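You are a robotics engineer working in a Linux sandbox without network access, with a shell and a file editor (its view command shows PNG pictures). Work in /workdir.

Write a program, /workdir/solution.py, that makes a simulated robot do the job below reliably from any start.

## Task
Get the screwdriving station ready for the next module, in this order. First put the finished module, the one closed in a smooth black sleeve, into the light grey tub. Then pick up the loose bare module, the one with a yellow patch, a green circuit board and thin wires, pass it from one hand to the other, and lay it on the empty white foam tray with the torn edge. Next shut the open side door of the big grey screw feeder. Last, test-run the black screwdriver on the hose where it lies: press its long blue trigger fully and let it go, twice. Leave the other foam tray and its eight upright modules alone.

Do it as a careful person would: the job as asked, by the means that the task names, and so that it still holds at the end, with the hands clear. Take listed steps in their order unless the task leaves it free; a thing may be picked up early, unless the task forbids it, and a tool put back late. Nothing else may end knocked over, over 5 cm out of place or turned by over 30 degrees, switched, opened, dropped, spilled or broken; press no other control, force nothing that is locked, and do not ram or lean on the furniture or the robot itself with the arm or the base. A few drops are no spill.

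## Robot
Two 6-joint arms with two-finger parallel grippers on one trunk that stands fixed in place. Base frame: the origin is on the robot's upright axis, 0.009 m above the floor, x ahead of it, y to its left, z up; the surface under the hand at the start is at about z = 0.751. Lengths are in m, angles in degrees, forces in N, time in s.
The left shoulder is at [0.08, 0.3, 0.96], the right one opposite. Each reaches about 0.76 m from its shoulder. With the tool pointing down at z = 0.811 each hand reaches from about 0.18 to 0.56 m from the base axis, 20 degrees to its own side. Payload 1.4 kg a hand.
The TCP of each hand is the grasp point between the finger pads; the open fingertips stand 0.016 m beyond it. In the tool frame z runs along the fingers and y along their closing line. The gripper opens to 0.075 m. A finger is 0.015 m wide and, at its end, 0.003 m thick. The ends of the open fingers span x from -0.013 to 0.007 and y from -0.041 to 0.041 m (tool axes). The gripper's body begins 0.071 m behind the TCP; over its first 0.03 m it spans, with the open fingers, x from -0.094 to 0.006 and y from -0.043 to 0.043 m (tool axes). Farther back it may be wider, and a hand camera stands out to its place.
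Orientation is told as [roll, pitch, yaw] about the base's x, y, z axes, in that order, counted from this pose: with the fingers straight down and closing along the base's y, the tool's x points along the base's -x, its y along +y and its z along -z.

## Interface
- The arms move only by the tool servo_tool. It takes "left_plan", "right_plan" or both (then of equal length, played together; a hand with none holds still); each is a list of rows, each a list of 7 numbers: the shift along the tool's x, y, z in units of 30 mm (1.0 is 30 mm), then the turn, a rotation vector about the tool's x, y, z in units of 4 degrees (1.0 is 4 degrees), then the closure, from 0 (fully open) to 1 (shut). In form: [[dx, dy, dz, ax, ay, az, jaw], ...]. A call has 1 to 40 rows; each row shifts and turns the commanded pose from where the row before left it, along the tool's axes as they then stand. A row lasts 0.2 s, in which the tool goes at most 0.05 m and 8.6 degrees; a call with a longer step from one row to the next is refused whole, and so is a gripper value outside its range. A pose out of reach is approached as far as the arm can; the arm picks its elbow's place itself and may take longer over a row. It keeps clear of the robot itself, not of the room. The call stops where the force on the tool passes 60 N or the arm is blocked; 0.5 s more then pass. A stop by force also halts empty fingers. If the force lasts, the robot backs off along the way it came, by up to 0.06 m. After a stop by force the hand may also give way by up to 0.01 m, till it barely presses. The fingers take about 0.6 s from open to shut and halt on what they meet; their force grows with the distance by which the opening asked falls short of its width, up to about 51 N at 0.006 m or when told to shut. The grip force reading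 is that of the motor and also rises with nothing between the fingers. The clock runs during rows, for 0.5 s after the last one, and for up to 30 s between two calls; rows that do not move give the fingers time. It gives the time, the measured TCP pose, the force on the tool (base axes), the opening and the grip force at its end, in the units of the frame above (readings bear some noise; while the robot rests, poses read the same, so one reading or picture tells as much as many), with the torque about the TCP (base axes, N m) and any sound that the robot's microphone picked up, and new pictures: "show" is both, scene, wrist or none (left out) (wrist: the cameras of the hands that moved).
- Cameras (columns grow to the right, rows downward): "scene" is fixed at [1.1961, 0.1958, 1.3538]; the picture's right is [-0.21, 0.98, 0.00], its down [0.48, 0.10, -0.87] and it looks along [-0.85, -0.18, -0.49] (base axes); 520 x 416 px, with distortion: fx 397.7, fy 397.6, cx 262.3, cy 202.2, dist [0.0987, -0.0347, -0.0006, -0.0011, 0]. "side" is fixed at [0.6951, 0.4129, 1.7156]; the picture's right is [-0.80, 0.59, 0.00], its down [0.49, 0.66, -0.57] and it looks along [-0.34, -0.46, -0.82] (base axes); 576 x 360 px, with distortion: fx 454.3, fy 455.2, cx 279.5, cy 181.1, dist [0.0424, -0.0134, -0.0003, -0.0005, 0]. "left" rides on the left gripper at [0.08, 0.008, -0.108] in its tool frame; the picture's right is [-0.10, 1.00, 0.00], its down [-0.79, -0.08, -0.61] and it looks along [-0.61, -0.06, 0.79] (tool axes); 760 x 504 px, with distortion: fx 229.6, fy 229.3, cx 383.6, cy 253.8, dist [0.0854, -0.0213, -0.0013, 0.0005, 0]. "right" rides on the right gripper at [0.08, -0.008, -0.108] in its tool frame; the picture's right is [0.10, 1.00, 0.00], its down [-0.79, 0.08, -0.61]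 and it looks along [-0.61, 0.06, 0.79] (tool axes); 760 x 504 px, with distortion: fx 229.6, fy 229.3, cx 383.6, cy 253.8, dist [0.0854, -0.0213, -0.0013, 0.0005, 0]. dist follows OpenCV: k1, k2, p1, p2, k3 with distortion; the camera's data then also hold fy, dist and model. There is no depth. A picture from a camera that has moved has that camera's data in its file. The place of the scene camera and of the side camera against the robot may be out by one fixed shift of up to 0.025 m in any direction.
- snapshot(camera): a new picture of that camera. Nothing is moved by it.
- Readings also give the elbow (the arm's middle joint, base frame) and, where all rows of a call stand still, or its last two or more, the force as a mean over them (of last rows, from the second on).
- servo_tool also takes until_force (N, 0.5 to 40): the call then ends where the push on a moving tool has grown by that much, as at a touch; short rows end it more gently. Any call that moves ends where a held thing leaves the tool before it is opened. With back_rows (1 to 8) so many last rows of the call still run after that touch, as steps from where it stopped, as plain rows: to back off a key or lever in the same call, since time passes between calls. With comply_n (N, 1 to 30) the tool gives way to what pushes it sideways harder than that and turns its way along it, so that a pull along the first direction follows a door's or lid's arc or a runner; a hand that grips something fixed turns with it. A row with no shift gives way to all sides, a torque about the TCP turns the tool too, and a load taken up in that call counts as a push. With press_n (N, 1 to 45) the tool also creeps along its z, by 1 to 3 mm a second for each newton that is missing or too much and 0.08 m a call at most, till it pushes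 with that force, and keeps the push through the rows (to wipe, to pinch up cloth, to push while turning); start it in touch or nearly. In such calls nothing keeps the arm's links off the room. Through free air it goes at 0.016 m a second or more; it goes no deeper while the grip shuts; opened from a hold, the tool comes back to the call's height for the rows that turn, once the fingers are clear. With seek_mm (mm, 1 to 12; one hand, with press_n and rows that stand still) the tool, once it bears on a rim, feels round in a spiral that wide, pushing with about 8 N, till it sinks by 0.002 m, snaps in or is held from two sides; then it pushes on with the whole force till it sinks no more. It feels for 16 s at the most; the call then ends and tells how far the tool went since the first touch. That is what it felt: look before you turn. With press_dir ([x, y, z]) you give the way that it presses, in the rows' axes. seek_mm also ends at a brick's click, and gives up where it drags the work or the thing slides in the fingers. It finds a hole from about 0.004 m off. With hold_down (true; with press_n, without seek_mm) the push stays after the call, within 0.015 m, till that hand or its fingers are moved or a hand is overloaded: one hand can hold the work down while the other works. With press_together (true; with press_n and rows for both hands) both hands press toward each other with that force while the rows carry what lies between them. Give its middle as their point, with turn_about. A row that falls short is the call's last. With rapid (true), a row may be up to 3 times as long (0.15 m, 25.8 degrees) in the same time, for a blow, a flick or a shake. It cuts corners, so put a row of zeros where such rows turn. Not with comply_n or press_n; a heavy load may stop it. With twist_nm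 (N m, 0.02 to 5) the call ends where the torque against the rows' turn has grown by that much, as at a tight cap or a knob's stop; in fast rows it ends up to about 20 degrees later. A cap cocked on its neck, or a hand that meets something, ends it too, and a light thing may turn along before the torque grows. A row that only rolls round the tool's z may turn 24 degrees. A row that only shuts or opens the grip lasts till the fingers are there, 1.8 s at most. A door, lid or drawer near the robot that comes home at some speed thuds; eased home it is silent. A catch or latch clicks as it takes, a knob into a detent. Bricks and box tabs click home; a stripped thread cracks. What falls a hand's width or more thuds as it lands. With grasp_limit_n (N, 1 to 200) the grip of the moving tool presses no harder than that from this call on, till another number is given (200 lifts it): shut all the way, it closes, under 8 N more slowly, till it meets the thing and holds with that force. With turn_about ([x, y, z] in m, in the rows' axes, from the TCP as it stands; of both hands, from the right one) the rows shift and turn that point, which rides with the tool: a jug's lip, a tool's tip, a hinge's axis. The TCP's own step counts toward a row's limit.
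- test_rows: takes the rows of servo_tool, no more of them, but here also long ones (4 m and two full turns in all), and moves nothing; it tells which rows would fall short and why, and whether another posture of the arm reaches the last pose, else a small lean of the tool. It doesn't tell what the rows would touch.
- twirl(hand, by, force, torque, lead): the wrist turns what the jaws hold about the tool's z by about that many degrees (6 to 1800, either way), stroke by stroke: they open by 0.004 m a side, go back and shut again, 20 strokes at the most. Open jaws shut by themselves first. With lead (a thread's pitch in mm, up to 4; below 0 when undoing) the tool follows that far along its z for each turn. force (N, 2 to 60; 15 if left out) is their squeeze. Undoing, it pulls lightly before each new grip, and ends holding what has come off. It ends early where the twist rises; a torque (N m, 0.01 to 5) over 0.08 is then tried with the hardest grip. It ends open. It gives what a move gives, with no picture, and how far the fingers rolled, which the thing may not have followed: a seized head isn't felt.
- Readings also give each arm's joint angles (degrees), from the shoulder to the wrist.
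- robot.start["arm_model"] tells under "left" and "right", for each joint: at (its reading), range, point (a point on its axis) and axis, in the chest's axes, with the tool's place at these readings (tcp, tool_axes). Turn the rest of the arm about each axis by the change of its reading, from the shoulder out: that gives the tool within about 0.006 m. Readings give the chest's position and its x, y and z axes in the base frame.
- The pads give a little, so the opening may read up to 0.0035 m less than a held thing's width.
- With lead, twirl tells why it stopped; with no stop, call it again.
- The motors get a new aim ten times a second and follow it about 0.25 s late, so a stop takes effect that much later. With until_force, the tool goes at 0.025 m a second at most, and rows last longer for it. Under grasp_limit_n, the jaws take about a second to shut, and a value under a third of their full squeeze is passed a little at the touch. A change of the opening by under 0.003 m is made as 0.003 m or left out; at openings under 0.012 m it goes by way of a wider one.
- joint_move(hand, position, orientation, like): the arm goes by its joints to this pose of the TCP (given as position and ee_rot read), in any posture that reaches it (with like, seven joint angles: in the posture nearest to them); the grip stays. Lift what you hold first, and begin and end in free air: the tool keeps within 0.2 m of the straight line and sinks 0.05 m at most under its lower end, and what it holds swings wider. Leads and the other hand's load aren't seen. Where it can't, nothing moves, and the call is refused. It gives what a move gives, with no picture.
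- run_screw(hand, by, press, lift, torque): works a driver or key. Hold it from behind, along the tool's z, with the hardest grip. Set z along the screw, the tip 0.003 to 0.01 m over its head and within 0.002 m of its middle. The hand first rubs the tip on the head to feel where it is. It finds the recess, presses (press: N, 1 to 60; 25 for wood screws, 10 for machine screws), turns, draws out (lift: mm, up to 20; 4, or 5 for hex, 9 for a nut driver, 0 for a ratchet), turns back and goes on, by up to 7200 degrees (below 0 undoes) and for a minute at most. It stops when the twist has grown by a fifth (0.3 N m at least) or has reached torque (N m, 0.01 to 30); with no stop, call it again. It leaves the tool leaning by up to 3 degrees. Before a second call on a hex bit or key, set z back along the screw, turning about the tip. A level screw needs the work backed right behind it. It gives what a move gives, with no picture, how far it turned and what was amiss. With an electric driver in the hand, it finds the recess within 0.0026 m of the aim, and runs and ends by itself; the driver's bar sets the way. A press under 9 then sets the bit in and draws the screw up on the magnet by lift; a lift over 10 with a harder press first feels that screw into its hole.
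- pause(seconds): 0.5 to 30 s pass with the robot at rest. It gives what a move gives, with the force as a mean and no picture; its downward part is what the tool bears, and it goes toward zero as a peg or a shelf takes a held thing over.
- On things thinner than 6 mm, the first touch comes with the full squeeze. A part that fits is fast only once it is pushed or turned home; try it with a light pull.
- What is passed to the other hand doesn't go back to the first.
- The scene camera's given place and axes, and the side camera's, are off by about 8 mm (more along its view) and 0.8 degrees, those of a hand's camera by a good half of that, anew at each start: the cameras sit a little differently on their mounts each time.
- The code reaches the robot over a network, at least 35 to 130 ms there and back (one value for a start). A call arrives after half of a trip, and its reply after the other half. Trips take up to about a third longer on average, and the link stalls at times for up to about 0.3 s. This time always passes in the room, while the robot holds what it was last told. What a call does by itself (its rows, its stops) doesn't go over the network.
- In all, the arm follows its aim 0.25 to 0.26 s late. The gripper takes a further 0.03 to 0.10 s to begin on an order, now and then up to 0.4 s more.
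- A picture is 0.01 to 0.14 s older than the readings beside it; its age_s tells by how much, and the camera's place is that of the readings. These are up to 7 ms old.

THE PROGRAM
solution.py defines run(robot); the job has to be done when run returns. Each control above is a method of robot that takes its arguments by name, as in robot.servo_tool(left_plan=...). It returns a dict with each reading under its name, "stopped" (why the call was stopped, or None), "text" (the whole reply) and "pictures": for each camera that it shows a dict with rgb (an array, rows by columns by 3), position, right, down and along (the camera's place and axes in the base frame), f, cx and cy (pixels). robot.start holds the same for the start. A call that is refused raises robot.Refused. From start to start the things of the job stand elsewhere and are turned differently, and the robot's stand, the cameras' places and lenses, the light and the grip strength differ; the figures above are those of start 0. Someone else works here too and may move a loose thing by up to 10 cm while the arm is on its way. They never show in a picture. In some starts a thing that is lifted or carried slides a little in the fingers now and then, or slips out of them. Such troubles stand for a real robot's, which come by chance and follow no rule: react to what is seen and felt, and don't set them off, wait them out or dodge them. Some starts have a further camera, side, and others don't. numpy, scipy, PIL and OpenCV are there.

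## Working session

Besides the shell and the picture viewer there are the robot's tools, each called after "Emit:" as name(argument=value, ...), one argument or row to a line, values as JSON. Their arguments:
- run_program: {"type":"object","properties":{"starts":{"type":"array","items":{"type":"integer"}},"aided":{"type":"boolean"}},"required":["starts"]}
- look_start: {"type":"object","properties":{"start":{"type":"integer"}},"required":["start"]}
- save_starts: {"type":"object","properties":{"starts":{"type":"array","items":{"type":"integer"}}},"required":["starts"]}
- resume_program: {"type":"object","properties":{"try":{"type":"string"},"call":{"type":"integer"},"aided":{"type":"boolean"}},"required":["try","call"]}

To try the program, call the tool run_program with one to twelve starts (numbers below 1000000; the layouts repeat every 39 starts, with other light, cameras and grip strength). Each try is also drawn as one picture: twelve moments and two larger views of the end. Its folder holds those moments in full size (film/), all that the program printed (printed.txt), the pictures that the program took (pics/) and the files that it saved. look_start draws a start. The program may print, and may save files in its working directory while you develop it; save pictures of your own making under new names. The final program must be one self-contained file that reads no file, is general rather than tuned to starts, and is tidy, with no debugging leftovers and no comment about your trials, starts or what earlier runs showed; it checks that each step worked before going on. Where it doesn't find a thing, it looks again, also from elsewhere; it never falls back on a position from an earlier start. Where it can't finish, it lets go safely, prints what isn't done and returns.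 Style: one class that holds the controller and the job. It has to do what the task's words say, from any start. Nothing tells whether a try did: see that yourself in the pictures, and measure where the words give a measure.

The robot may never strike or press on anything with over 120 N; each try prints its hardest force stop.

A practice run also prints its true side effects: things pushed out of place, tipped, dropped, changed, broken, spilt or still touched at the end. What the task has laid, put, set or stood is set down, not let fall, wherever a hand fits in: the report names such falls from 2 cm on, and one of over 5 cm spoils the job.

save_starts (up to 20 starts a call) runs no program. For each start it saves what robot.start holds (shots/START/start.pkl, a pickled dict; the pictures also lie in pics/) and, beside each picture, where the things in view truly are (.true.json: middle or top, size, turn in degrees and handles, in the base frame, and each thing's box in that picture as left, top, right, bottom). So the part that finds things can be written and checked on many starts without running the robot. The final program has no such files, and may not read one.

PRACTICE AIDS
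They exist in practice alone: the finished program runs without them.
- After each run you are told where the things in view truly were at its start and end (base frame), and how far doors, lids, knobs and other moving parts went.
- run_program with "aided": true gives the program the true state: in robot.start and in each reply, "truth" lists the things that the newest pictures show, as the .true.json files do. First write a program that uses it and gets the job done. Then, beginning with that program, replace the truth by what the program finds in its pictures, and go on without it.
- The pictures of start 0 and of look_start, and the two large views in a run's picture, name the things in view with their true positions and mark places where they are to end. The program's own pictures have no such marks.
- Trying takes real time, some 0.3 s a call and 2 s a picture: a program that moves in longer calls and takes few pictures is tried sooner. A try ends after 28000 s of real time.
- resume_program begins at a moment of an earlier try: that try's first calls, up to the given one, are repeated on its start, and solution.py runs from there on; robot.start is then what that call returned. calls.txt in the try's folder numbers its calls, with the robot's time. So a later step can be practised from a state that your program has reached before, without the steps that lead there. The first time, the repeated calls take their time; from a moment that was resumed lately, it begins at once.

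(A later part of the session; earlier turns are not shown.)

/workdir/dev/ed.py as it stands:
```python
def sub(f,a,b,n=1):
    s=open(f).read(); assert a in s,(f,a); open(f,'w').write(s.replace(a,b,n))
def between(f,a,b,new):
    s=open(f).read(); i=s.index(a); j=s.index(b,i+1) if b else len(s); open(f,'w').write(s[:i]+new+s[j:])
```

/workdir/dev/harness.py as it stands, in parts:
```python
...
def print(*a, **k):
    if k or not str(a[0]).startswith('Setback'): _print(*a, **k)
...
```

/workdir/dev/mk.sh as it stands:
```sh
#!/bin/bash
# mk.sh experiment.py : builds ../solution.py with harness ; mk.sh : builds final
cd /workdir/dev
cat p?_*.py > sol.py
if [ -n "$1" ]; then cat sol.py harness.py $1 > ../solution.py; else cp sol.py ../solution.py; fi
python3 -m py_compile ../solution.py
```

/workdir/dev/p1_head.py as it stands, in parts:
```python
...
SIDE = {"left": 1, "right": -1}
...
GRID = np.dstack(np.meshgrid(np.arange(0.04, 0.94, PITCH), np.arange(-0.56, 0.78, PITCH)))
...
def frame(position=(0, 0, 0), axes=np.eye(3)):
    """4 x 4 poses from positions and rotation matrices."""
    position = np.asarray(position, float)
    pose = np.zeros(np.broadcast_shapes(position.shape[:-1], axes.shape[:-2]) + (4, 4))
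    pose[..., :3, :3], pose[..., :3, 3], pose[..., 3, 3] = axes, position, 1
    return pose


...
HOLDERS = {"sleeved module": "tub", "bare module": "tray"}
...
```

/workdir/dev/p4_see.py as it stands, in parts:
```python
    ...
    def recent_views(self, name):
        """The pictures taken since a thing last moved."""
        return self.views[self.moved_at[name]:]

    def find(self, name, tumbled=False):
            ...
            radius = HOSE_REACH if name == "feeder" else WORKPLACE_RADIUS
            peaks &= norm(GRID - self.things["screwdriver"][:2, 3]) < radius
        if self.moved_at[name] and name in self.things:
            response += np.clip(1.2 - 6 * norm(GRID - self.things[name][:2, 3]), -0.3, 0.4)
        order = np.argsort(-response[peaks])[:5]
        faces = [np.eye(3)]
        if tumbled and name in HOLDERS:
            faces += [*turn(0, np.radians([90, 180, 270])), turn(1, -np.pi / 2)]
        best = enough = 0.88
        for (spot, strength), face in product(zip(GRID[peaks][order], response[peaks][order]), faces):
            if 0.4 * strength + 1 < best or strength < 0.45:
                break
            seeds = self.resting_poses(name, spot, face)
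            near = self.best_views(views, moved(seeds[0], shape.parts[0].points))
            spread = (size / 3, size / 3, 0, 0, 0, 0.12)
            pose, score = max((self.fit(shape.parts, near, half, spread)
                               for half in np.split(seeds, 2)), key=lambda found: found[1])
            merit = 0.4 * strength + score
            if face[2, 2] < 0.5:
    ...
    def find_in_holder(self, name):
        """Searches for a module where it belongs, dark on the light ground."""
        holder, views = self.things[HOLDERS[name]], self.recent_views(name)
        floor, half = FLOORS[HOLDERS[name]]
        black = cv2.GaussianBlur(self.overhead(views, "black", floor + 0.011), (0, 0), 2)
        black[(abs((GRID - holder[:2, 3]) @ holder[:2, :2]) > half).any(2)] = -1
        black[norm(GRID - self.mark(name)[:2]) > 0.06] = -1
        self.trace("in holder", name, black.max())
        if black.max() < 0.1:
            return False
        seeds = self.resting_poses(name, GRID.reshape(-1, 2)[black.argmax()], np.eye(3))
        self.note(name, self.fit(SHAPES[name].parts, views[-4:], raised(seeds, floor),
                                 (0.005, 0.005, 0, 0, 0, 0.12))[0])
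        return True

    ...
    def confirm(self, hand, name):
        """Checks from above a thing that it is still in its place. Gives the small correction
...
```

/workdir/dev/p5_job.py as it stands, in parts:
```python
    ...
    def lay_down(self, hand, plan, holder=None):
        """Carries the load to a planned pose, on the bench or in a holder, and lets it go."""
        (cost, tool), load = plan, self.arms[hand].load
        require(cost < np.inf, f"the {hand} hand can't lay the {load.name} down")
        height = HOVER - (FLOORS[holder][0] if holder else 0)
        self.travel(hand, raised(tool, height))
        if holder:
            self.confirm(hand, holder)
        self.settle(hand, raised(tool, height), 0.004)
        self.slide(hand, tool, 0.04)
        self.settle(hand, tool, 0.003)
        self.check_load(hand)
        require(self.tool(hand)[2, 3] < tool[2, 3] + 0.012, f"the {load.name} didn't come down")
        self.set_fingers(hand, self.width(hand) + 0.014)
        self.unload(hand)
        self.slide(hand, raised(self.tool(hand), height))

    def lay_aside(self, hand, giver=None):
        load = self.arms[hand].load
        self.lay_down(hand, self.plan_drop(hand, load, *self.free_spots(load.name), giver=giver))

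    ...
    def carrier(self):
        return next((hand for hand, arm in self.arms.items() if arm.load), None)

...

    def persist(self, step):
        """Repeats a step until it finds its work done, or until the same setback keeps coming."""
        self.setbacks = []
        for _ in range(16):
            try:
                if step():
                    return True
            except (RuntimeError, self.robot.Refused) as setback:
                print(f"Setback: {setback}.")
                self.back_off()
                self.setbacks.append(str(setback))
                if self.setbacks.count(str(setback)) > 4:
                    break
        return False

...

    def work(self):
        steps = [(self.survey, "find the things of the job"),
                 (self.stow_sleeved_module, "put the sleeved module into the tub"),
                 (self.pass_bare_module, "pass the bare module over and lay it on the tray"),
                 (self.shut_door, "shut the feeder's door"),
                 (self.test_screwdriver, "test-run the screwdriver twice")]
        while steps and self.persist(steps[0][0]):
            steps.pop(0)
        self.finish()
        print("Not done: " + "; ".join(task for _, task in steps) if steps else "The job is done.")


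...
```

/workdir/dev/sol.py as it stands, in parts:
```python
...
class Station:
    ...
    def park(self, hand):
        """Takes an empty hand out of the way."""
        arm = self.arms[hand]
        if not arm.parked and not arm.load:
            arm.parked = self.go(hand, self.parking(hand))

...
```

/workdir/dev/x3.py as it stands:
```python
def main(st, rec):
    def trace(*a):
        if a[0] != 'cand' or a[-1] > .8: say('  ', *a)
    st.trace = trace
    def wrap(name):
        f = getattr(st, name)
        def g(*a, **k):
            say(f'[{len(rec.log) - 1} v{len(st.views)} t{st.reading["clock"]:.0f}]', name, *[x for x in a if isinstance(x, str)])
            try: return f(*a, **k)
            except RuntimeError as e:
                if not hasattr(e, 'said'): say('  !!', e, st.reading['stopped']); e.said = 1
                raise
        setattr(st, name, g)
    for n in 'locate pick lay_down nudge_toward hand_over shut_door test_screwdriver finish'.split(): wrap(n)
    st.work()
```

```bash
cd /workdir/dev; cat p1_head.py; cat p3_cal.py
```

```text
"""Gets the screwdriving station ready for the next module.

The arms first calibrate themselves: the hand cameras' pictures are matched on the mottled bench
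mat, which gives the joints' true offsets, the cameras' mounts and the bench's height. Things are
then found by fitting simple shapes to the pictures, and every move is checked against them.
Lengths are in m and angles in radians unless a name or comment says degrees.
"""
from itertools import product
from types import SimpleNamespace

import cv2
import numpy as np
from scipy.spatial.transform import Rotation

SIDE = {"left": 1, "right": -1}
OTHER = {"left": "right", "right": "left"}
FINGERS_DOWN = np.diag([-1.0, 1.0, -1.0])
UP = np.array([0.0, 0.0, 1.0])
FULL_OPENING = 0.075
JOINT_FRICTION = np.radians([0.25, 0.5, 0.38, 0.22, 0.3, 0.25])
BACKLASH = np.radians([0.12, 0.04, 0.02, 0, 0.07, 0.04])
JOINT_STIFFNESS = np.array([80, 80, 80, 10, 10, 10])
HARDEST_PUSH = 45
LONGEST_LAG = 4.7
HEADINGS = np.radians(np.arange(0, 360, 10))
SKEWS = np.radians([0, -8, 8, -16, 16, -24, 24])
HOVER = 0.046
WORKPLACE_RADIUS = 0.68
HOSE_REACH = 0.35

# The bench is mapped on a grid of this pitch.
PITCH = 0.002
GRID = np.dstack(np.meshgrid(np.arange(0.04, 0.94, PITCH), np.arange(-0.56, 0.78, PITCH)))

# One finger's outline near its tip as its own camera sees it (tool frame, y from the pad).
FINGER_OUTLINE = np.array([[6.5, 9.3, -14.4], [6.5, 6.2, -0.5], [6.5, 2.8, 15.6], [6.2, 0, 15.4],
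                           [-3.7, 0, 15.6], [-21.8, 0, -6.3]]) / 1000
FINGERTIP = np.array([0.0065, 0.0015, 0.016])
APEX = FINGERTIP * (1, 0, 1)
TIP_MIDDLE, TIP_HALF = np.array([[0.0015, 0, 0.016], [0.005, 0.003, 0]])
PAD = np.array([0, 0, 0.009])


def turn(axis, angle):
    """Rotation matrices about a coordinate axis (0, 1, 2); the angle may be an array."""
    angle = np.asarray(angle, float)
    i, j = (axis + 1) % 3, (axis + 2) % 3
    matrix = np.zeros(angle.shape + (3, 3))
    matrix[..., axis, axis] = 1
    matrix[..., i, i] = matrix[..., j, j] = np.cos(angle)
    matrix[..., j, i] = np.sin(angle)
    matrix[..., i, j] = -np.sin(angle)
    return matrix


def frame(position=(0, 0, 0), axes=np.eye(3)):
    """4 x 4 poses from positions and rotation matrices."""
    position = np.asarray(position, float)
    pose = np.zeros(np.broadcast_shapes(position.shape[:-1], axes.shape[:-2]) + (4, 4))
    pose[..., :3, :3], pose[..., :3, 3], pose[..., 3, 3] = axes, position, 1
    return pose


def from_vector(vector):
    return frame(vector[..., :3], Rotation.from_rotvec(vector[..., 3:]).as_matrix())


def to_vector(pose):
    angles = Rotation.from_matrix(pose[..., :3, :3]).as_rotvec()
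    return np.concatenate([pose[..., :3, 3], angles], -1)


def inverse(pose):
    return np.linalg.inv(pose)


def moved(pose, points):
    """Points given in the frame of a pose (or of several), in its parent frame."""
    return np.asarray(points) @ np.swapaxes(pose[..., :3, :3], -1, -2) + pose[..., None, :3, 3]


def norm(vectors):
    return np.linalg.norm(vectors, axis=-1)


def rows_between(start, goal):
    """How far poses are apart, in the longest steps that a plain row of the robot may make."""
    change = to_vector(inverse(start) @ goal)
    return np.maximum(norm(change[..., :3]) / 0.048, norm(change[..., 3:]) / 0.145)


def bearing(vector):
    return np.arctan2(vector[..., 1], vector[..., 0])


def aim(heading, tilt, roll=0.0):
    """Tool axes with the fingers tilted from straight down toward a heading."""
    return turn(2, heading) @ turn(1, -np.asarray(tilt)) @ turn(2, roll) @ FINGERS_DOWN


def combinations(*ranges):
    """All combinations of the ranges' values, one array for each range."""
    return [values.ravel() for values in np.meshgrid(*ranges, indexing="ij")]


def masked_blur(image, mask, sigma):
    blurred = cv2.GaussianBlur(image * mask, (0, 0), sigma)
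    return blurred / (cv2.GaussianBlur(mask, (0, 0), sigma) + 1e-4)


def surroundings(image, mask):
    """Around each pixel, the mean of a picture where the mask is set."""
    value, weight = (cv2.resize(part, None, fx=0.125, fy=0.125, interpolation=cv2.INTER_AREA)
                     for part in (image * mask, mask))
    overall = (value.sum() + 0.4) / (weight.sum() + 1)
    value, weight = (cv2.GaussianBlur(part, (0, 0), 2.5) for part in (value, weight))
    return cv2.resize((value + 0.02 * overall) / (weight + 0.02), image.shape[::-1])


def peak(score):
    """A score picture's highest value and its place to a part of a pixel; None at the rim."""
    _, best, _, (u, v) = cv2.minMaxLoc(score)
    if not (0 < u < score.shape[1] - 1 and 0 < v < score.shape[0] - 1):
        return best, None
    before = np.array([score[v, u - 1], score[v - 1, u]])
    after = np.array([score[v, u + 1], score[v + 1, u]])
    return best, (u, v) + 0.5 * (before - after) / (before + after - 2 * best - 1e-9)


def project(view, points):
    """Pixels of base-frame points in a view; far outside the picture if they are out of sight."""
    local = (np.asarray(points) - view.pose[:3, 3]) @ view.pose[:3, :3]
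    depth = np.maximum(local[..., 2], 1e-3)
    x, y = local[..., 0] / depth, local[..., 1] / depth
    k1, k2, p1, p2, k3 = view.dist
    r2 = np.minimum(x * x + y * y, 4.2)
    gain, near = 1 + r2 * (k1 + r2 * (k2 + r2 * k3)), r2 < 4.2
    u = x * gain + near * (2 * p1 * x * y + p2 * (r2 + 2 * x * x))
    v = y * gain + near * (2 * p2 * x * y + p1 * (r2 + 2 * y * y))
    return np.clip(np.stack([u, v], -1) * view.focal + view.centre, -2e4, 2e4)


def rays(view, pixels):
    """Unit rays through pixels, in the camera's frame."""
    flat = (np.asarray(pixels, float).reshape(-1, 1, 2) - view.centre) / view.focal
    flat = cv2.undistortPointsIter(flat, np.eye(3), view.dist, None, None, (3, 30, 1e-7))[:, 0]
    ray = np.c_[flat, np.ones(len(flat))]
    return ray / norm(ray)[:, None]


def unproject(view, pixels, height):
    """Where the rays through pixels meet a level plane."""
    ray = rays(view, pixels) @ view.pose[:3, :3].T
    reach = (height - view.pose[2, 3]) / np.minimum(ray[:, 2:], -1e-3)
    return view.pose[:3, 3] + ray * reach


def sample(image, pixels):
    """Values of a picture at an array of pixels with two leading dimensions; 0 outside it."""
    return cv2.remap(image, pixels.astype(np.float32), None, cv2.INTER_LINEAR)


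def block(low, high, pose=np.eye(4)):
    """A box between two corners (mm) in the frame of a pose, as its own pose and half its size."""
    low, high = np.array([low, high]) / 1000
    return pose @ frame((low + high) / 2), (high - low) / 2


def skin(colour, low, high, faces, rounding=(0, 0, 0), weight=1.0, steps=7, least=-1.0):
    """Points on faces (x low, X high, ...) of a rounded box in mm, with their area vectors.

    A thing only counts as found where the evidence of this part's colour is over least.
    """
    low, high, rounding = np.array([low, high, rounding]) / 1000
    counts = np.ceil(steps * np.sqrt((high - low) / (high - low).max())).astype(int) + 1
    points, areas = [], []
    for face in faces:
        axis = "xyz".index(face.lower())
        i, j = (axis + 1) % 3, (axis + 2) % 3
        mesh = np.full((counts[j], counts[i], 3), (high if face.isupper() else low)[axis])
        mesh[..., i], mesh[..., j] = np.meshgrid(np.linspace(low[i], high[i], counts[i]),
                                                 np.linspace(low[j], high[j], counts[j]))
        core = np.clip(mesh, low + rounding, high - rounding)
        out = (mesh - core) / np.maximum(rounding, 1e-9)
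        mesh = core + rounding * out / np.maximum(norm(out), 1)[..., None]
        a, b, c, d = mesh[:-1, :-1], mesh[:-1, 1:], mesh[1:, 1:], mesh[1:, :-1]
        points.append((a + b + c + d).reshape(-1, 3) / 4)
        areas.append(np.cross(c - a, d - b).reshape(-1, 3) * (0.5 if face.isupper() else -0.5))
    return SimpleNamespace(colour=colour, points=np.vstack(points),
                           areas=weight * np.vstack(areas), least=least)


def mat_around(pose, level, radius, slope):
    """A ring of bare mat around a thing, in its frame. The points face outward by the slope,
    so that those behind the thing don't count."""
    outward = turn(2, np.linspace(0, 2 * np.pi, 60, endpoint=False))[:, :, 0]
    points = moved(inverse(pose), np.r_[pose[:2, 3], level] + radius * outward)
    return SimpleNamespace(colour="mat", points=points, areas=(UP + slope * outward) @ pose[:3, :3])


# The things, each in its own frame and in mm: how it looks, the boxes that it fills, the mark by
# which it is first spotted (colour, place, radius) and the ring of mat around it (radius, slope).
# A module's origin is its middle, with the grey cap toward -x. The feeder's is the foot of the
# front corner beside the door, and the screwdriver's lies under the trigger, nose toward +x.
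SHAPES = {
    "sleeved module": SimpleNamespace(
        parts=[skin("dark", (-15.5, -15.5, -7.5), (19, 15.5, 7.5), "XyYzZ", (0, 7, 7), least=0.25),
               skin("light", (-19, -16.7, -8.5), (-15.5, 16.7, 8.5), "xyYzZ", (0, 8, 8), 1.5)],
        boxes=[((-19, -16.5, -8.3), (19, 16.5, 8.3))],
        mark=("solid", (0, 0, 4), 18), ring=(34, 1.2)),
    "bare module": SimpleNamespace(
        parts=[skin("cream", (-22.5, -11.5, 7.5), (-14.5, 13, 7.5), "Z", weight=2.5, least=0.1),
               skin("light", (-31, -16, -8.7), (-27.5, 17.5, 8.7), "xyYzZ", (0, 8, 8)),
               skin("dark", (-27.5, -14.5, -7.5), (-12, 16.5, 7.5), "XYz", (0, 3, 3)),
               skin("dark", (-27.5, -13, 7.5), (-23, 15, 7.5), "Z")],
        boxes=[((-31, -17, -8.7), (-10, 17.5, 8.7)), ((-10, -17, -7.5), (20, -13, 7))],
        mark=("solid", (-21, 0, 4), 14), ring=(44, 0.8)),
    "tub": SimpleNamespace(
        parts=[skin("light", (-63, -46, 35), (63, 46, 35), "Z", (20, 20, 0), steps=18, least=0.6),
               skin("light", (-60, -43, 0), (60, 43, 35), "xXyY", (18, 18, 0), 0.5)],
        boxes=[((-66, -48, 0), (66, -37, 37)), ((-66, 37, 0), (66, 48, 37)),
               ((-66, -48, 0), (-52, 48, 37)), ((52, -48, 0), (66, 48, 37))],
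        mark=("light", (0, 0, 30), 55), ring=(72, 2.5)),
    "tray": SimpleNamespace(
        parts=[skin("light", (-66, -69, 0), (66, 69, 14), "xXyYZ", steps=14, least=0.6)],
        boxes=[((-70, -70, 0), (70, 70, 14))],
        mark=("light", (0, 0, 14), 70), ring=(100, 0.7)),
    "screwdriver": SimpleNamespace(
        parts=[skin("blue", (-32.5, -6, 44), (32.5, 6, 44), "Z", weight=8, steps=18, least=0.2),
               skin("dark", (-80, -18, 3), (66, 18, 39), "yY", (0, 18, 18), least=0.1),
               skin("solid", (90, -16, 5), (140, 16, 37), "yYZ", (0, 16, 16), 1.5),
               skin("light", (-90, -23, 0), (-83, 23, 38), "xZ", weight=0.5),
               skin("light", (-66, -4, 41), (-54, 4, 41), "Z", weight=3, steps=4),
               skin("light", (70, -12, 40), (87, 30, 40), "Z", weight=2)],
        boxes=[((-95, -26, 0), (40, 30, 44)), ((20, -24, 0), (208, 56, 46)),
               ((-20, -45, 0), (30, -25, 72)), ((30, -58, 0), (190, -25, 92))],
        mark=("blue", (0, 0, 44), 20), ring=None),
    "feeder": SimpleNamespace(
        parts=[skin("yellow", (0, -117, 113), (0, -32, 163), "x", weight=3, steps=12, least=0.3),
               skin("navy", (174, 0, 238), (305, 0, 288), "Y", weight=2, steps=14),
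               skin("solid", (0, -236, 0), (325, 0, 60), "xY", steps=16, least=0.3)],
        boxes=[((-5, -241, 0), (350, 3, 305)), ((10, -230, 300), (350, -30, 335))],
        mark=("yellow", (0, -75, 138), 35), ring=None),
}

# Where each module belongs, and there the height of the floor and half its usable size.
HOLDERS = {"sleeved module": "tub", "bare module": "tray"}
FLOORS = {"tub": (0.004, (0.052, 0.034)), "tray": (0.014, (0.056, 0.056))}

# The feeder's door: its hinge on the feeder, and its sweep, leaf and knob about that hinge.
HINGE = frame((0.157, 0.003, 0))
DOOR_SWEEP = ((-124, 0, 164), (0, 124, 262))
DOOR_BOXES = [((-124, -5, 164), (3, -2, 262)), ((-116, -2, 217), (-100, 21, 233))]
KNOB = skin("dot", (-114, 9, 219), (-102, 19, 231), "xXyYzZ", (6, 5, 6), steps=3)

TRIGGER_END = (0.026, 0, 0.044)

# Where the fingers may close on a module: point (mm), closing axis, width (mm) and reluctance.
BY_HEAD = ((-20.5, 0, 0), 1, 34, 0.0)
BY_BOARD = ((2, -15.3, 0), 1, 2, 0.0)
GRIPS = {"sleeved module": [((1, 0, 0), 1, 31, 0.0), ((0, -4, 0), 0, 38, 0.8)],
         "bare module": [BY_HEAD, ((-21, 2, 0), 0, 20, 0.3)]}


def corners(name):
    """The corners of a thing's boxes in its own frame."""
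    return np.array([corner for box in SHAPES[name].boxes for corner in product(*zip(*box))]) / 1000


def raised(poses, height=HOVER):
    return frame(UP * height) @ poses


def drawn_back(poses, length):
    return poses @ frame(-UP * length)


def require(condition, setback):
    if not condition:
        raise RuntimeError(setback)

    # ---------------------------------------------------------------- pictures and calibration

    def take_view(self, hand):
        """A picture of the hand's camera, with masks of what isn't robot and of the bare mat."""
        picture = self.robot.snapshot(camera=hand)["pictures"][hand]
        view = SimpleNamespace(
            hand=hand, rgb=np.asarray(picture["rgb"])[..., :3], joints=self.read_joints(hand),
            width=self.width(hand), focal=np.array([picture["f"], picture.get("fy", picture["f"])]),
            centre=np.array([picture["cx"], picture["cy"]]),
            dist=np.array(picture.get("dist", np.zeros(5)), float), evidence=None)
        view.pose = self.camera_poses(hand, view.joints, self.arms[hand].errors)
        height, width = view.rgb.shape[:2]
        coarse = np.dstack(np.meshgrid(np.arange(1.5, width, 4), np.arange(1.5, height, 4)))
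        directions = rays(view, coarse) @ view.pose[:3, :3].T
        free = np.ones(len(directions), bool)
        for which in SIDE:
            centres, radii, _ = self.balls(which, self.joints(which), self.width(which))
            offsets, radii = centres - view.pose[:3, 3], radii + 0.006
            ahead = norm(offsets) > radii + 0.01
            limit = np.sqrt(norm(offsets[ahead]) ** 2 - radii[ahead] ** 2)
            free &= (directions @ offsets[ahead].T < limit).all(1)
        free = free.reshape(coarse.shape[:2]).astype(np.uint8)
        view.free = cv2.resize(cv2.morphologyEx(free, cv2.MORPH_OPEN, np.ones((3, 3))),
                               (width, height), interpolation=cv2.INTER_NEAREST)
        red, green, blue = cv2.split(cv2.GaussianBlur(view.rgb.astype(np.float32), (0, 0), 1.5))
        view.mat = view.free & (green > 1.17 * red) & (green > 0.97 * blue) & (green > 22)
        self.views.append(view)
        return view

    def stand(self, hand, errors):
        """How the arm's base truly stands against its given place."""
        base = self.arms[hand].base
        return frame(base) @ from_vector(errors[18:]) @ frame(-base)

    def camera_poses(self, hand, joints, errors):
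        tool = self.links(hand, joints + self.joint_error(hand, joints, errors))[3]
        return self.stand(hand, errors) @ tool @ self.arms[hand].mount @ from_vector(errors[12:18])

    def from_above(self, view, image, height=0.0):
        """A view's picture, or one derived from it, laid on the grid at a height over the bench."""
        level = np.full(GRID.shape[:2], self.bench + height)
        return sample(image, project(view, np.dstack([GRID, level])))

    def map_texture(self, view):
        """Lays the mat's mottling, as one view shows it, on the grid."""
        shade = cv2.GaussianBlur(view.rgb @ np.float32([0, 1, 0.3]), (0, 0), 0.8)
        inner = cv2.erode(view.mat, np.ones((7, 7))).astype(np.float32)
        shade, inner = cv2.split(self.from_above(view, np.dstack([np.log(shade + 5), inner])))
        steep = norm(GRID - view.pose[:2, 3]) < 2.6 * (view.pose[2, 3] - self.bench)
        view.covered = (inner > 0.99) & steep
        mask = view.covered.astype(np.float32)
        grain = masked_blur(shade, mask, 1) - masked_blur(shade, mask, 4)
        view.texture = mask * grain / np.sqrt(masked_blur(grain ** 2, mask, 4) + 0.008 ** 2)
        view.mapped_from = inverse(view.pose) @ frame(UP * self.bench)

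    @staticmethod
    def match_textures(first, second, reach):
        """Rays of two views that meet on the same spot of the mat, or None."""
        half = 14
        rim = half + reach
        shared = cv2.blur((first.covered & second.covered).astype(np.float32), (2 * half,) * 2)
        stride = int(np.clip(np.sqrt((shared > 0.75).sum() / 90), 7, 20))
        pairs = []
        for v, u in np.argwhere(shared[rim:-rim:stride, rim:-rim:stride] > 0.75) * stride + rim:
            patch = first.texture[v - half:v + half + 1, u - half:u + half + 1]
            window = second.texture[v - rim:v + rim + 1, u - rim:u + rim + 1]
            best, place = peak(cv2.matchTemplate(window, patch, cv2.TM_CCORR_NORMED))
            if best > 0.38 and place is not None:
                pairs.append([(u, v), (u, v) + place - reach])
        if len(pairs) < 9:
            return None
        pairs = np.array(pairs)
        _, agreed = cv2.findHomography(pairs[:, 0], pairs[:, 1], cv2.RANSAC, 1.0)
        if agreed is None or agreed.sum() < max(9, 0.3 * len(pairs)):
            return None
        spots = np.pad(GRID[0, 0] + PITCH * pairs[agreed[:, 0] > 0], ((0, 0), (0, 0), (0, 1)))
        return moved(first.mapped_from, spots[:, 0]), moved(second.mapped_from, spots[:, 1])

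    def link_view(self, index, reach, count):
        """Matches a view with those of each hand that overlap it most."""
        view = self.views[index]
        overlap = [(view.covered[::4, ::4] & other.covered[::4, ::4]).sum() for other in self.views]
        for hand in SIDE:
            others = [k for k in np.argsort(overlap)[::-1]
                      if k != index and self.views[k].hand == hand]
            for other in others[:count]:
                if (other, index) not in self.matches:
                    match = self.match_textures(view, self.views[other], reach)
                    if match:
                        self.matches[index, other] = match

    def find_fingertips(self, hand):
        """Where the open fingertips lie in the hand's pictures: the edges that all share."""
        views = [view for view in self.views if view.hand == hand]
        edges = []
        for view in views:
            shade = np.log(cv2.GaussianBlur(view.rgb.astype(np.float32), (0, 0), 0.8) + 10)
            slope = cv2.Sobel(shade, -1, 1, 0) ** 2 + cv2.Sobel(shade, -1, 0, 1) ** 2
            edges.append(np.sqrt(slope.sum(2)))
        edges = np.sqrt(np.percentile(edges, 35, axis=0)).astype(np.float32)
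        own = SimpleNamespace(**{**vars(views[0]), "pose": self.arms[hand].mount})
        outline = np.vstack([np.linspace(a, b, int(norm(b - a) / 0.0008) + 1)
                             for a, b in zip(FINGER_OUTLINE, FINGER_OUTLINE[1:])])
        shifts = np.stack(combinations(np.arange(-30, 31), np.arange(-30, 31))[::-1], -1)
        tips, pixels = [], []
        for side in (-1, 1):
            mirror, pad = np.array([1, side, 1]), np.array([0, own.width / 2, 0])
            along = sample(edges, shifts[:, None] + project(own, (outline + pad) * mirror))
            _, place = peak(along.mean(1).reshape(61, 61))
            if place is None:
                return
            tips.append((FINGERTIP + pad) * mirror)
            pixels.append(project(own, tips[-1]) + place - 30)
        self.arms[hand].fingertips = np.array(tips), rays(own, pixels)

    def arm_misfit(self, hand, views, errors):
        """How far an arm's views, readings and fingertips are from what its errors would give."""
        arm, joints = self.arms[hand], np.array([view.joints for view in views])
        model = self.camera_poses(hand, joints, errors)
        poses = np.array([view.pose for view in views])
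        twist = Rotation.from_matrix(poses[:, :3, :3] @ np.swapaxes(model[:, :3, :3], 1, 2))
        to_camera = inverse(arm.mount @ from_vector(errors[12:18]))
        drift = (model @ to_camera - self.links(hand, joints)[3])[:, :3, 3].mean(0)
        misfit = [np.c_[poses[:, :3, 3] - model[:, :3, 3], twist.as_rotvec()].ravel(), 0.4 * drift]
        if arm.fingertips:
            tips = moved(to_camera, arm.fingertips[0])
            misfit.append((tips / norm(tips)[:, None] - arm.fingertips[1]).ravel())
        return np.concatenate(misfit)

    def mat_spots(self, view, view_rays):
        """Where rays meet the mat, and how that changes with the view's pose and the height."""
        ray = view_rays @ view.pose[:3, :3].T
        ray = ray * (self.bench - view.pose[2, 3]) / ray[:, 2:]
        shift = np.zeros((len(ray), 2, 3))
        shift[:, :, :2], shift[:, :, 2] = np.eye(2), -ray[:, :2] / ray[:, 2:]
        slopes = np.concatenate([shift, np.cross(ray[:, None], shift)], 2)
        return view.pose[:2, 3] + ray[:, :2], slopes, -shift[:, :, 2:]

    def adjust(self, slack, rounds):
        """Fits the views' poses, both arms' errors and the bench's height to all matches."""
        count = 6 * len(self.views)
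        usual = np.radians([0] * 7 + [0.7, 0.2, 0.7, 0.4] + [0] * 11 + [-1, 0])
        spread = np.r_[np.radians([0.7, 1, 1, 3.5, 3, 3, 0.1, 0.5, 0.5, 0.5, 0.4, 0.1]),
                       np.repeat([0.004, 0.008, 0.012, 0.008], 3)]
        for step in range(rounds):
            terms = [([count + 48], np.ones((1, 1)), np.array([self.bench - 0.76]), 0.02)]
            for (i, j), (first, second) in self.matches.items():
                spot_i, slope_i, lift_i = self.mat_spots(self.views[i], first)
                spot_j, slope_j, lift_j = self.mat_spots(self.views[j], second)
                miss = spot_i - spot_j
                doubt = 0.0015 * np.hypot(1, norm(miss) / max(slack * 0.6 ** step, 0.001))
                slopes = np.concatenate([slope_i, -slope_j, lift_i - lift_j], 2).reshape(-1, 13)
                columns = np.r_[6 * i:6 * i + 6, 6 * j:6 * j + 6, count + 48]
                terms.append((columns, slopes, miss.ravel(), np.repeat(doubt, 2)))
            for number, (hand, arm) in enumerate(self.arms.items()):
                own = np.arange(24) + count + 24 * number
                terms.append((own, np.eye(24), arm.errors - usual, spread))
                indices = [k for k, view in enumerate(self.views) if view.hand == hand]
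                views = [self.views[k] for k in indices]
                misfit = self.arm_misfit(hand, views, arm.errors)
                slopes = [(self.arm_misfit(hand, views, arm.errors + nudge) - misfit) / 1e-5
                          for nudge in 1e-5 * np.eye(24)]
                doubt = np.full(len(misfit), 0.002)
                doubt[:6 * len(views)] = np.tile([0.0007] * 3 + [0.002] * 3, len(views))
                columns = np.r_[(6 * np.array(indices)[:, None] + np.arange(6)).ravel(), own]
                slopes = np.c_[np.eye(len(misfit), 6 * len(views)), np.transpose(slopes)]
                terms.append((columns, slopes, misfit, doubt * np.hypot(1, misfit / doubt / 4)))
            normal, pull = np.zeros((count + 49,) * 2), np.zeros(count + 49)
            for columns, slopes, misfit, doubt in terms:
                weighted = slopes.T / doubt ** 2
                normal[np.ix_(columns, columns)] += weighted @ slopes
                pull[columns] -= weighted @ misfit
            change = np.linalg.solve(normal, pull)
            for view, nudge in zip(self.views, from_vector(change[:count].reshape(-1, 6))):
                view.pose = frame(view.pose[:3, 3] + nudge[:3, 3], (nudge @ view.pose)[:3, :3])
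            for (hand, arm), nudge in zip(self.arms.items(), change[count:-1].reshape(2, 24)):
                arm.errors = arm.errors + nudge
                arm.stand = self.stand(hand, arm.errors)
            self.bench += change[-1]

    def calibrate(self):
        """Looks over the bench from postures close to the trunk and calibrates on what is seen."""
        postures = {  # place of the tool (x, y, z), then heading, tilt and roll in degrees
            "right": [(0.29, -0.30, 0.97, 20, 5, 20), (0.31, -0.17, 1.04, 35, 20, -35),
                      (0.30, -0.10, 0.92, 20, 5, 0), (0.34, -0.04, 1.00, 60, 10, 30),
                      (0.36, 0.05, 0.93, 35, 10, 40), (0.30, 0.10, 1.00, 75, 20, -35),
                      (0.31, 0.02, 0.91, 45, 0, -10)],
            "left": [(0.29, 0.30, 0.97, 0, 5, 20), (0.28, 0.40, 1.04, 20, 20, -10),
                     (0.36, 0.28, 0.91, -35, 15, 45), (0.34, 0.20, 1.06, -20, 25, 0),
                     (0.30, 0.14, 0.90, -10, 5, -55), (0.36, 0.08, 1.00, -55, 15, 35),
                     (0.30, 0.00, 1.02, -40, 15, -10)]}
        for hand in SIDE:
            self.get_in_step(hand)
            self.slide(hand, self.parking(hand, 0), 0.15)
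        for hand, stops in postures.items():
            for stop in stops:
                self.go(hand, frame(stop[:3], aim(*np.radians(stop[3:]))))
                self.take_view(hand)
            self.go(hand, self.parking(hand, 0))
            self.find_fingertips(hand)
        for reach in (26, 12, 4):
            self.matches = {}
            for view in self.views:
                self.map_texture(view)
            for index in range(len(self.views)):
                self.link_view(index, reach, 5)
            self.adjust(reach * PITCH / 2, 8)

    def look(self, hand):
        """Takes a picture, finds its pose on the mat and corrects the arm by it."""
        arm, view = self.arms[hand], self.take_view(hand)
        self.map_texture(view)
        self.link_view(len(self.views) - 1, 6, 3)
        self.adjust(0.004, 4)
        model = self.camera_poses(hand, view.joints, arm.errors)
        camera = arm.mount @ from_vector(arm.errors[12:18])
        arm.rest_error = camera @ inverse(model) @ view.pose @ inverse(camera)
        return view
```

```bash
cd /workdir/dev; cat > e.py <<'EOF'
from ed import *
sub('p4_see.py','        best = enough = 0.88\n','        best = enough = 0.74 if name in HOLDERS else 0.88\n')
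sub('p4_see.py','''        for (spot, strength), face in product(zip(GRID[peaks][order], response[peaks][order]), faces):
''','''        candidates = zip(GRID[peaks][order], response[peaks][order])
        for (spot, strength), face in product(candidates, faces):
''')
sub('p4_see.py','''        holder, views = self.things[HOLDERS[name]], self.recent_views(name)
        floor, half''','''        holder, views = self.things[HOLDERS[name]], self.recent_views(name)
        if not views or name not in self.things:
            return False
        floor, half''')
sub('p5_job.py','''            self.confirm(hand, holder)
''','''            correction = self.confirm(hand, holder) @ tool - tool
            tool = frame(correction[:3, 3]) @ tool
''')
between('p5_job.py','    def persist(self, step):','    def work(self):','''    def attempt(self, action):
        """Runs an action and gives its result. A setback is noted and gives None."""
        try:
            return action()
        except (RuntimeError, self.robot.Refused) as setback:
            print(f"Setback: {setback}.")
            self.setbacks.append(str(setback))
            return None

    def persist(self, step):
        """Repeats a step until it finds its work done, or until the same setback keeps coming."""
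        self.setbacks = []
        for _ in range(16):
            done = self.attempt(step)
            if done:
                return True
            if done is None:
                self.attempt(self.back_off)
                if self.setbacks.count(self.setbacks[-1]) > 4:
                    break
        return False

    def empty_hands(self):
        if self.carrier():
            self.lay_aside(self.carrier())
        return True

    def finish(self):
        """Sets down what a hand still holds and takes both hands clear."""
        self.attempt(self.back_off)
        self.persist(self.empty_hands)
        for hand in (*SIDE, *SIDE):
            self.attempt(lambda: self.park(hand))

''')
EOF
python3 e.py && ./mk.sh x3.py && echo ok
```

```text
ok
```

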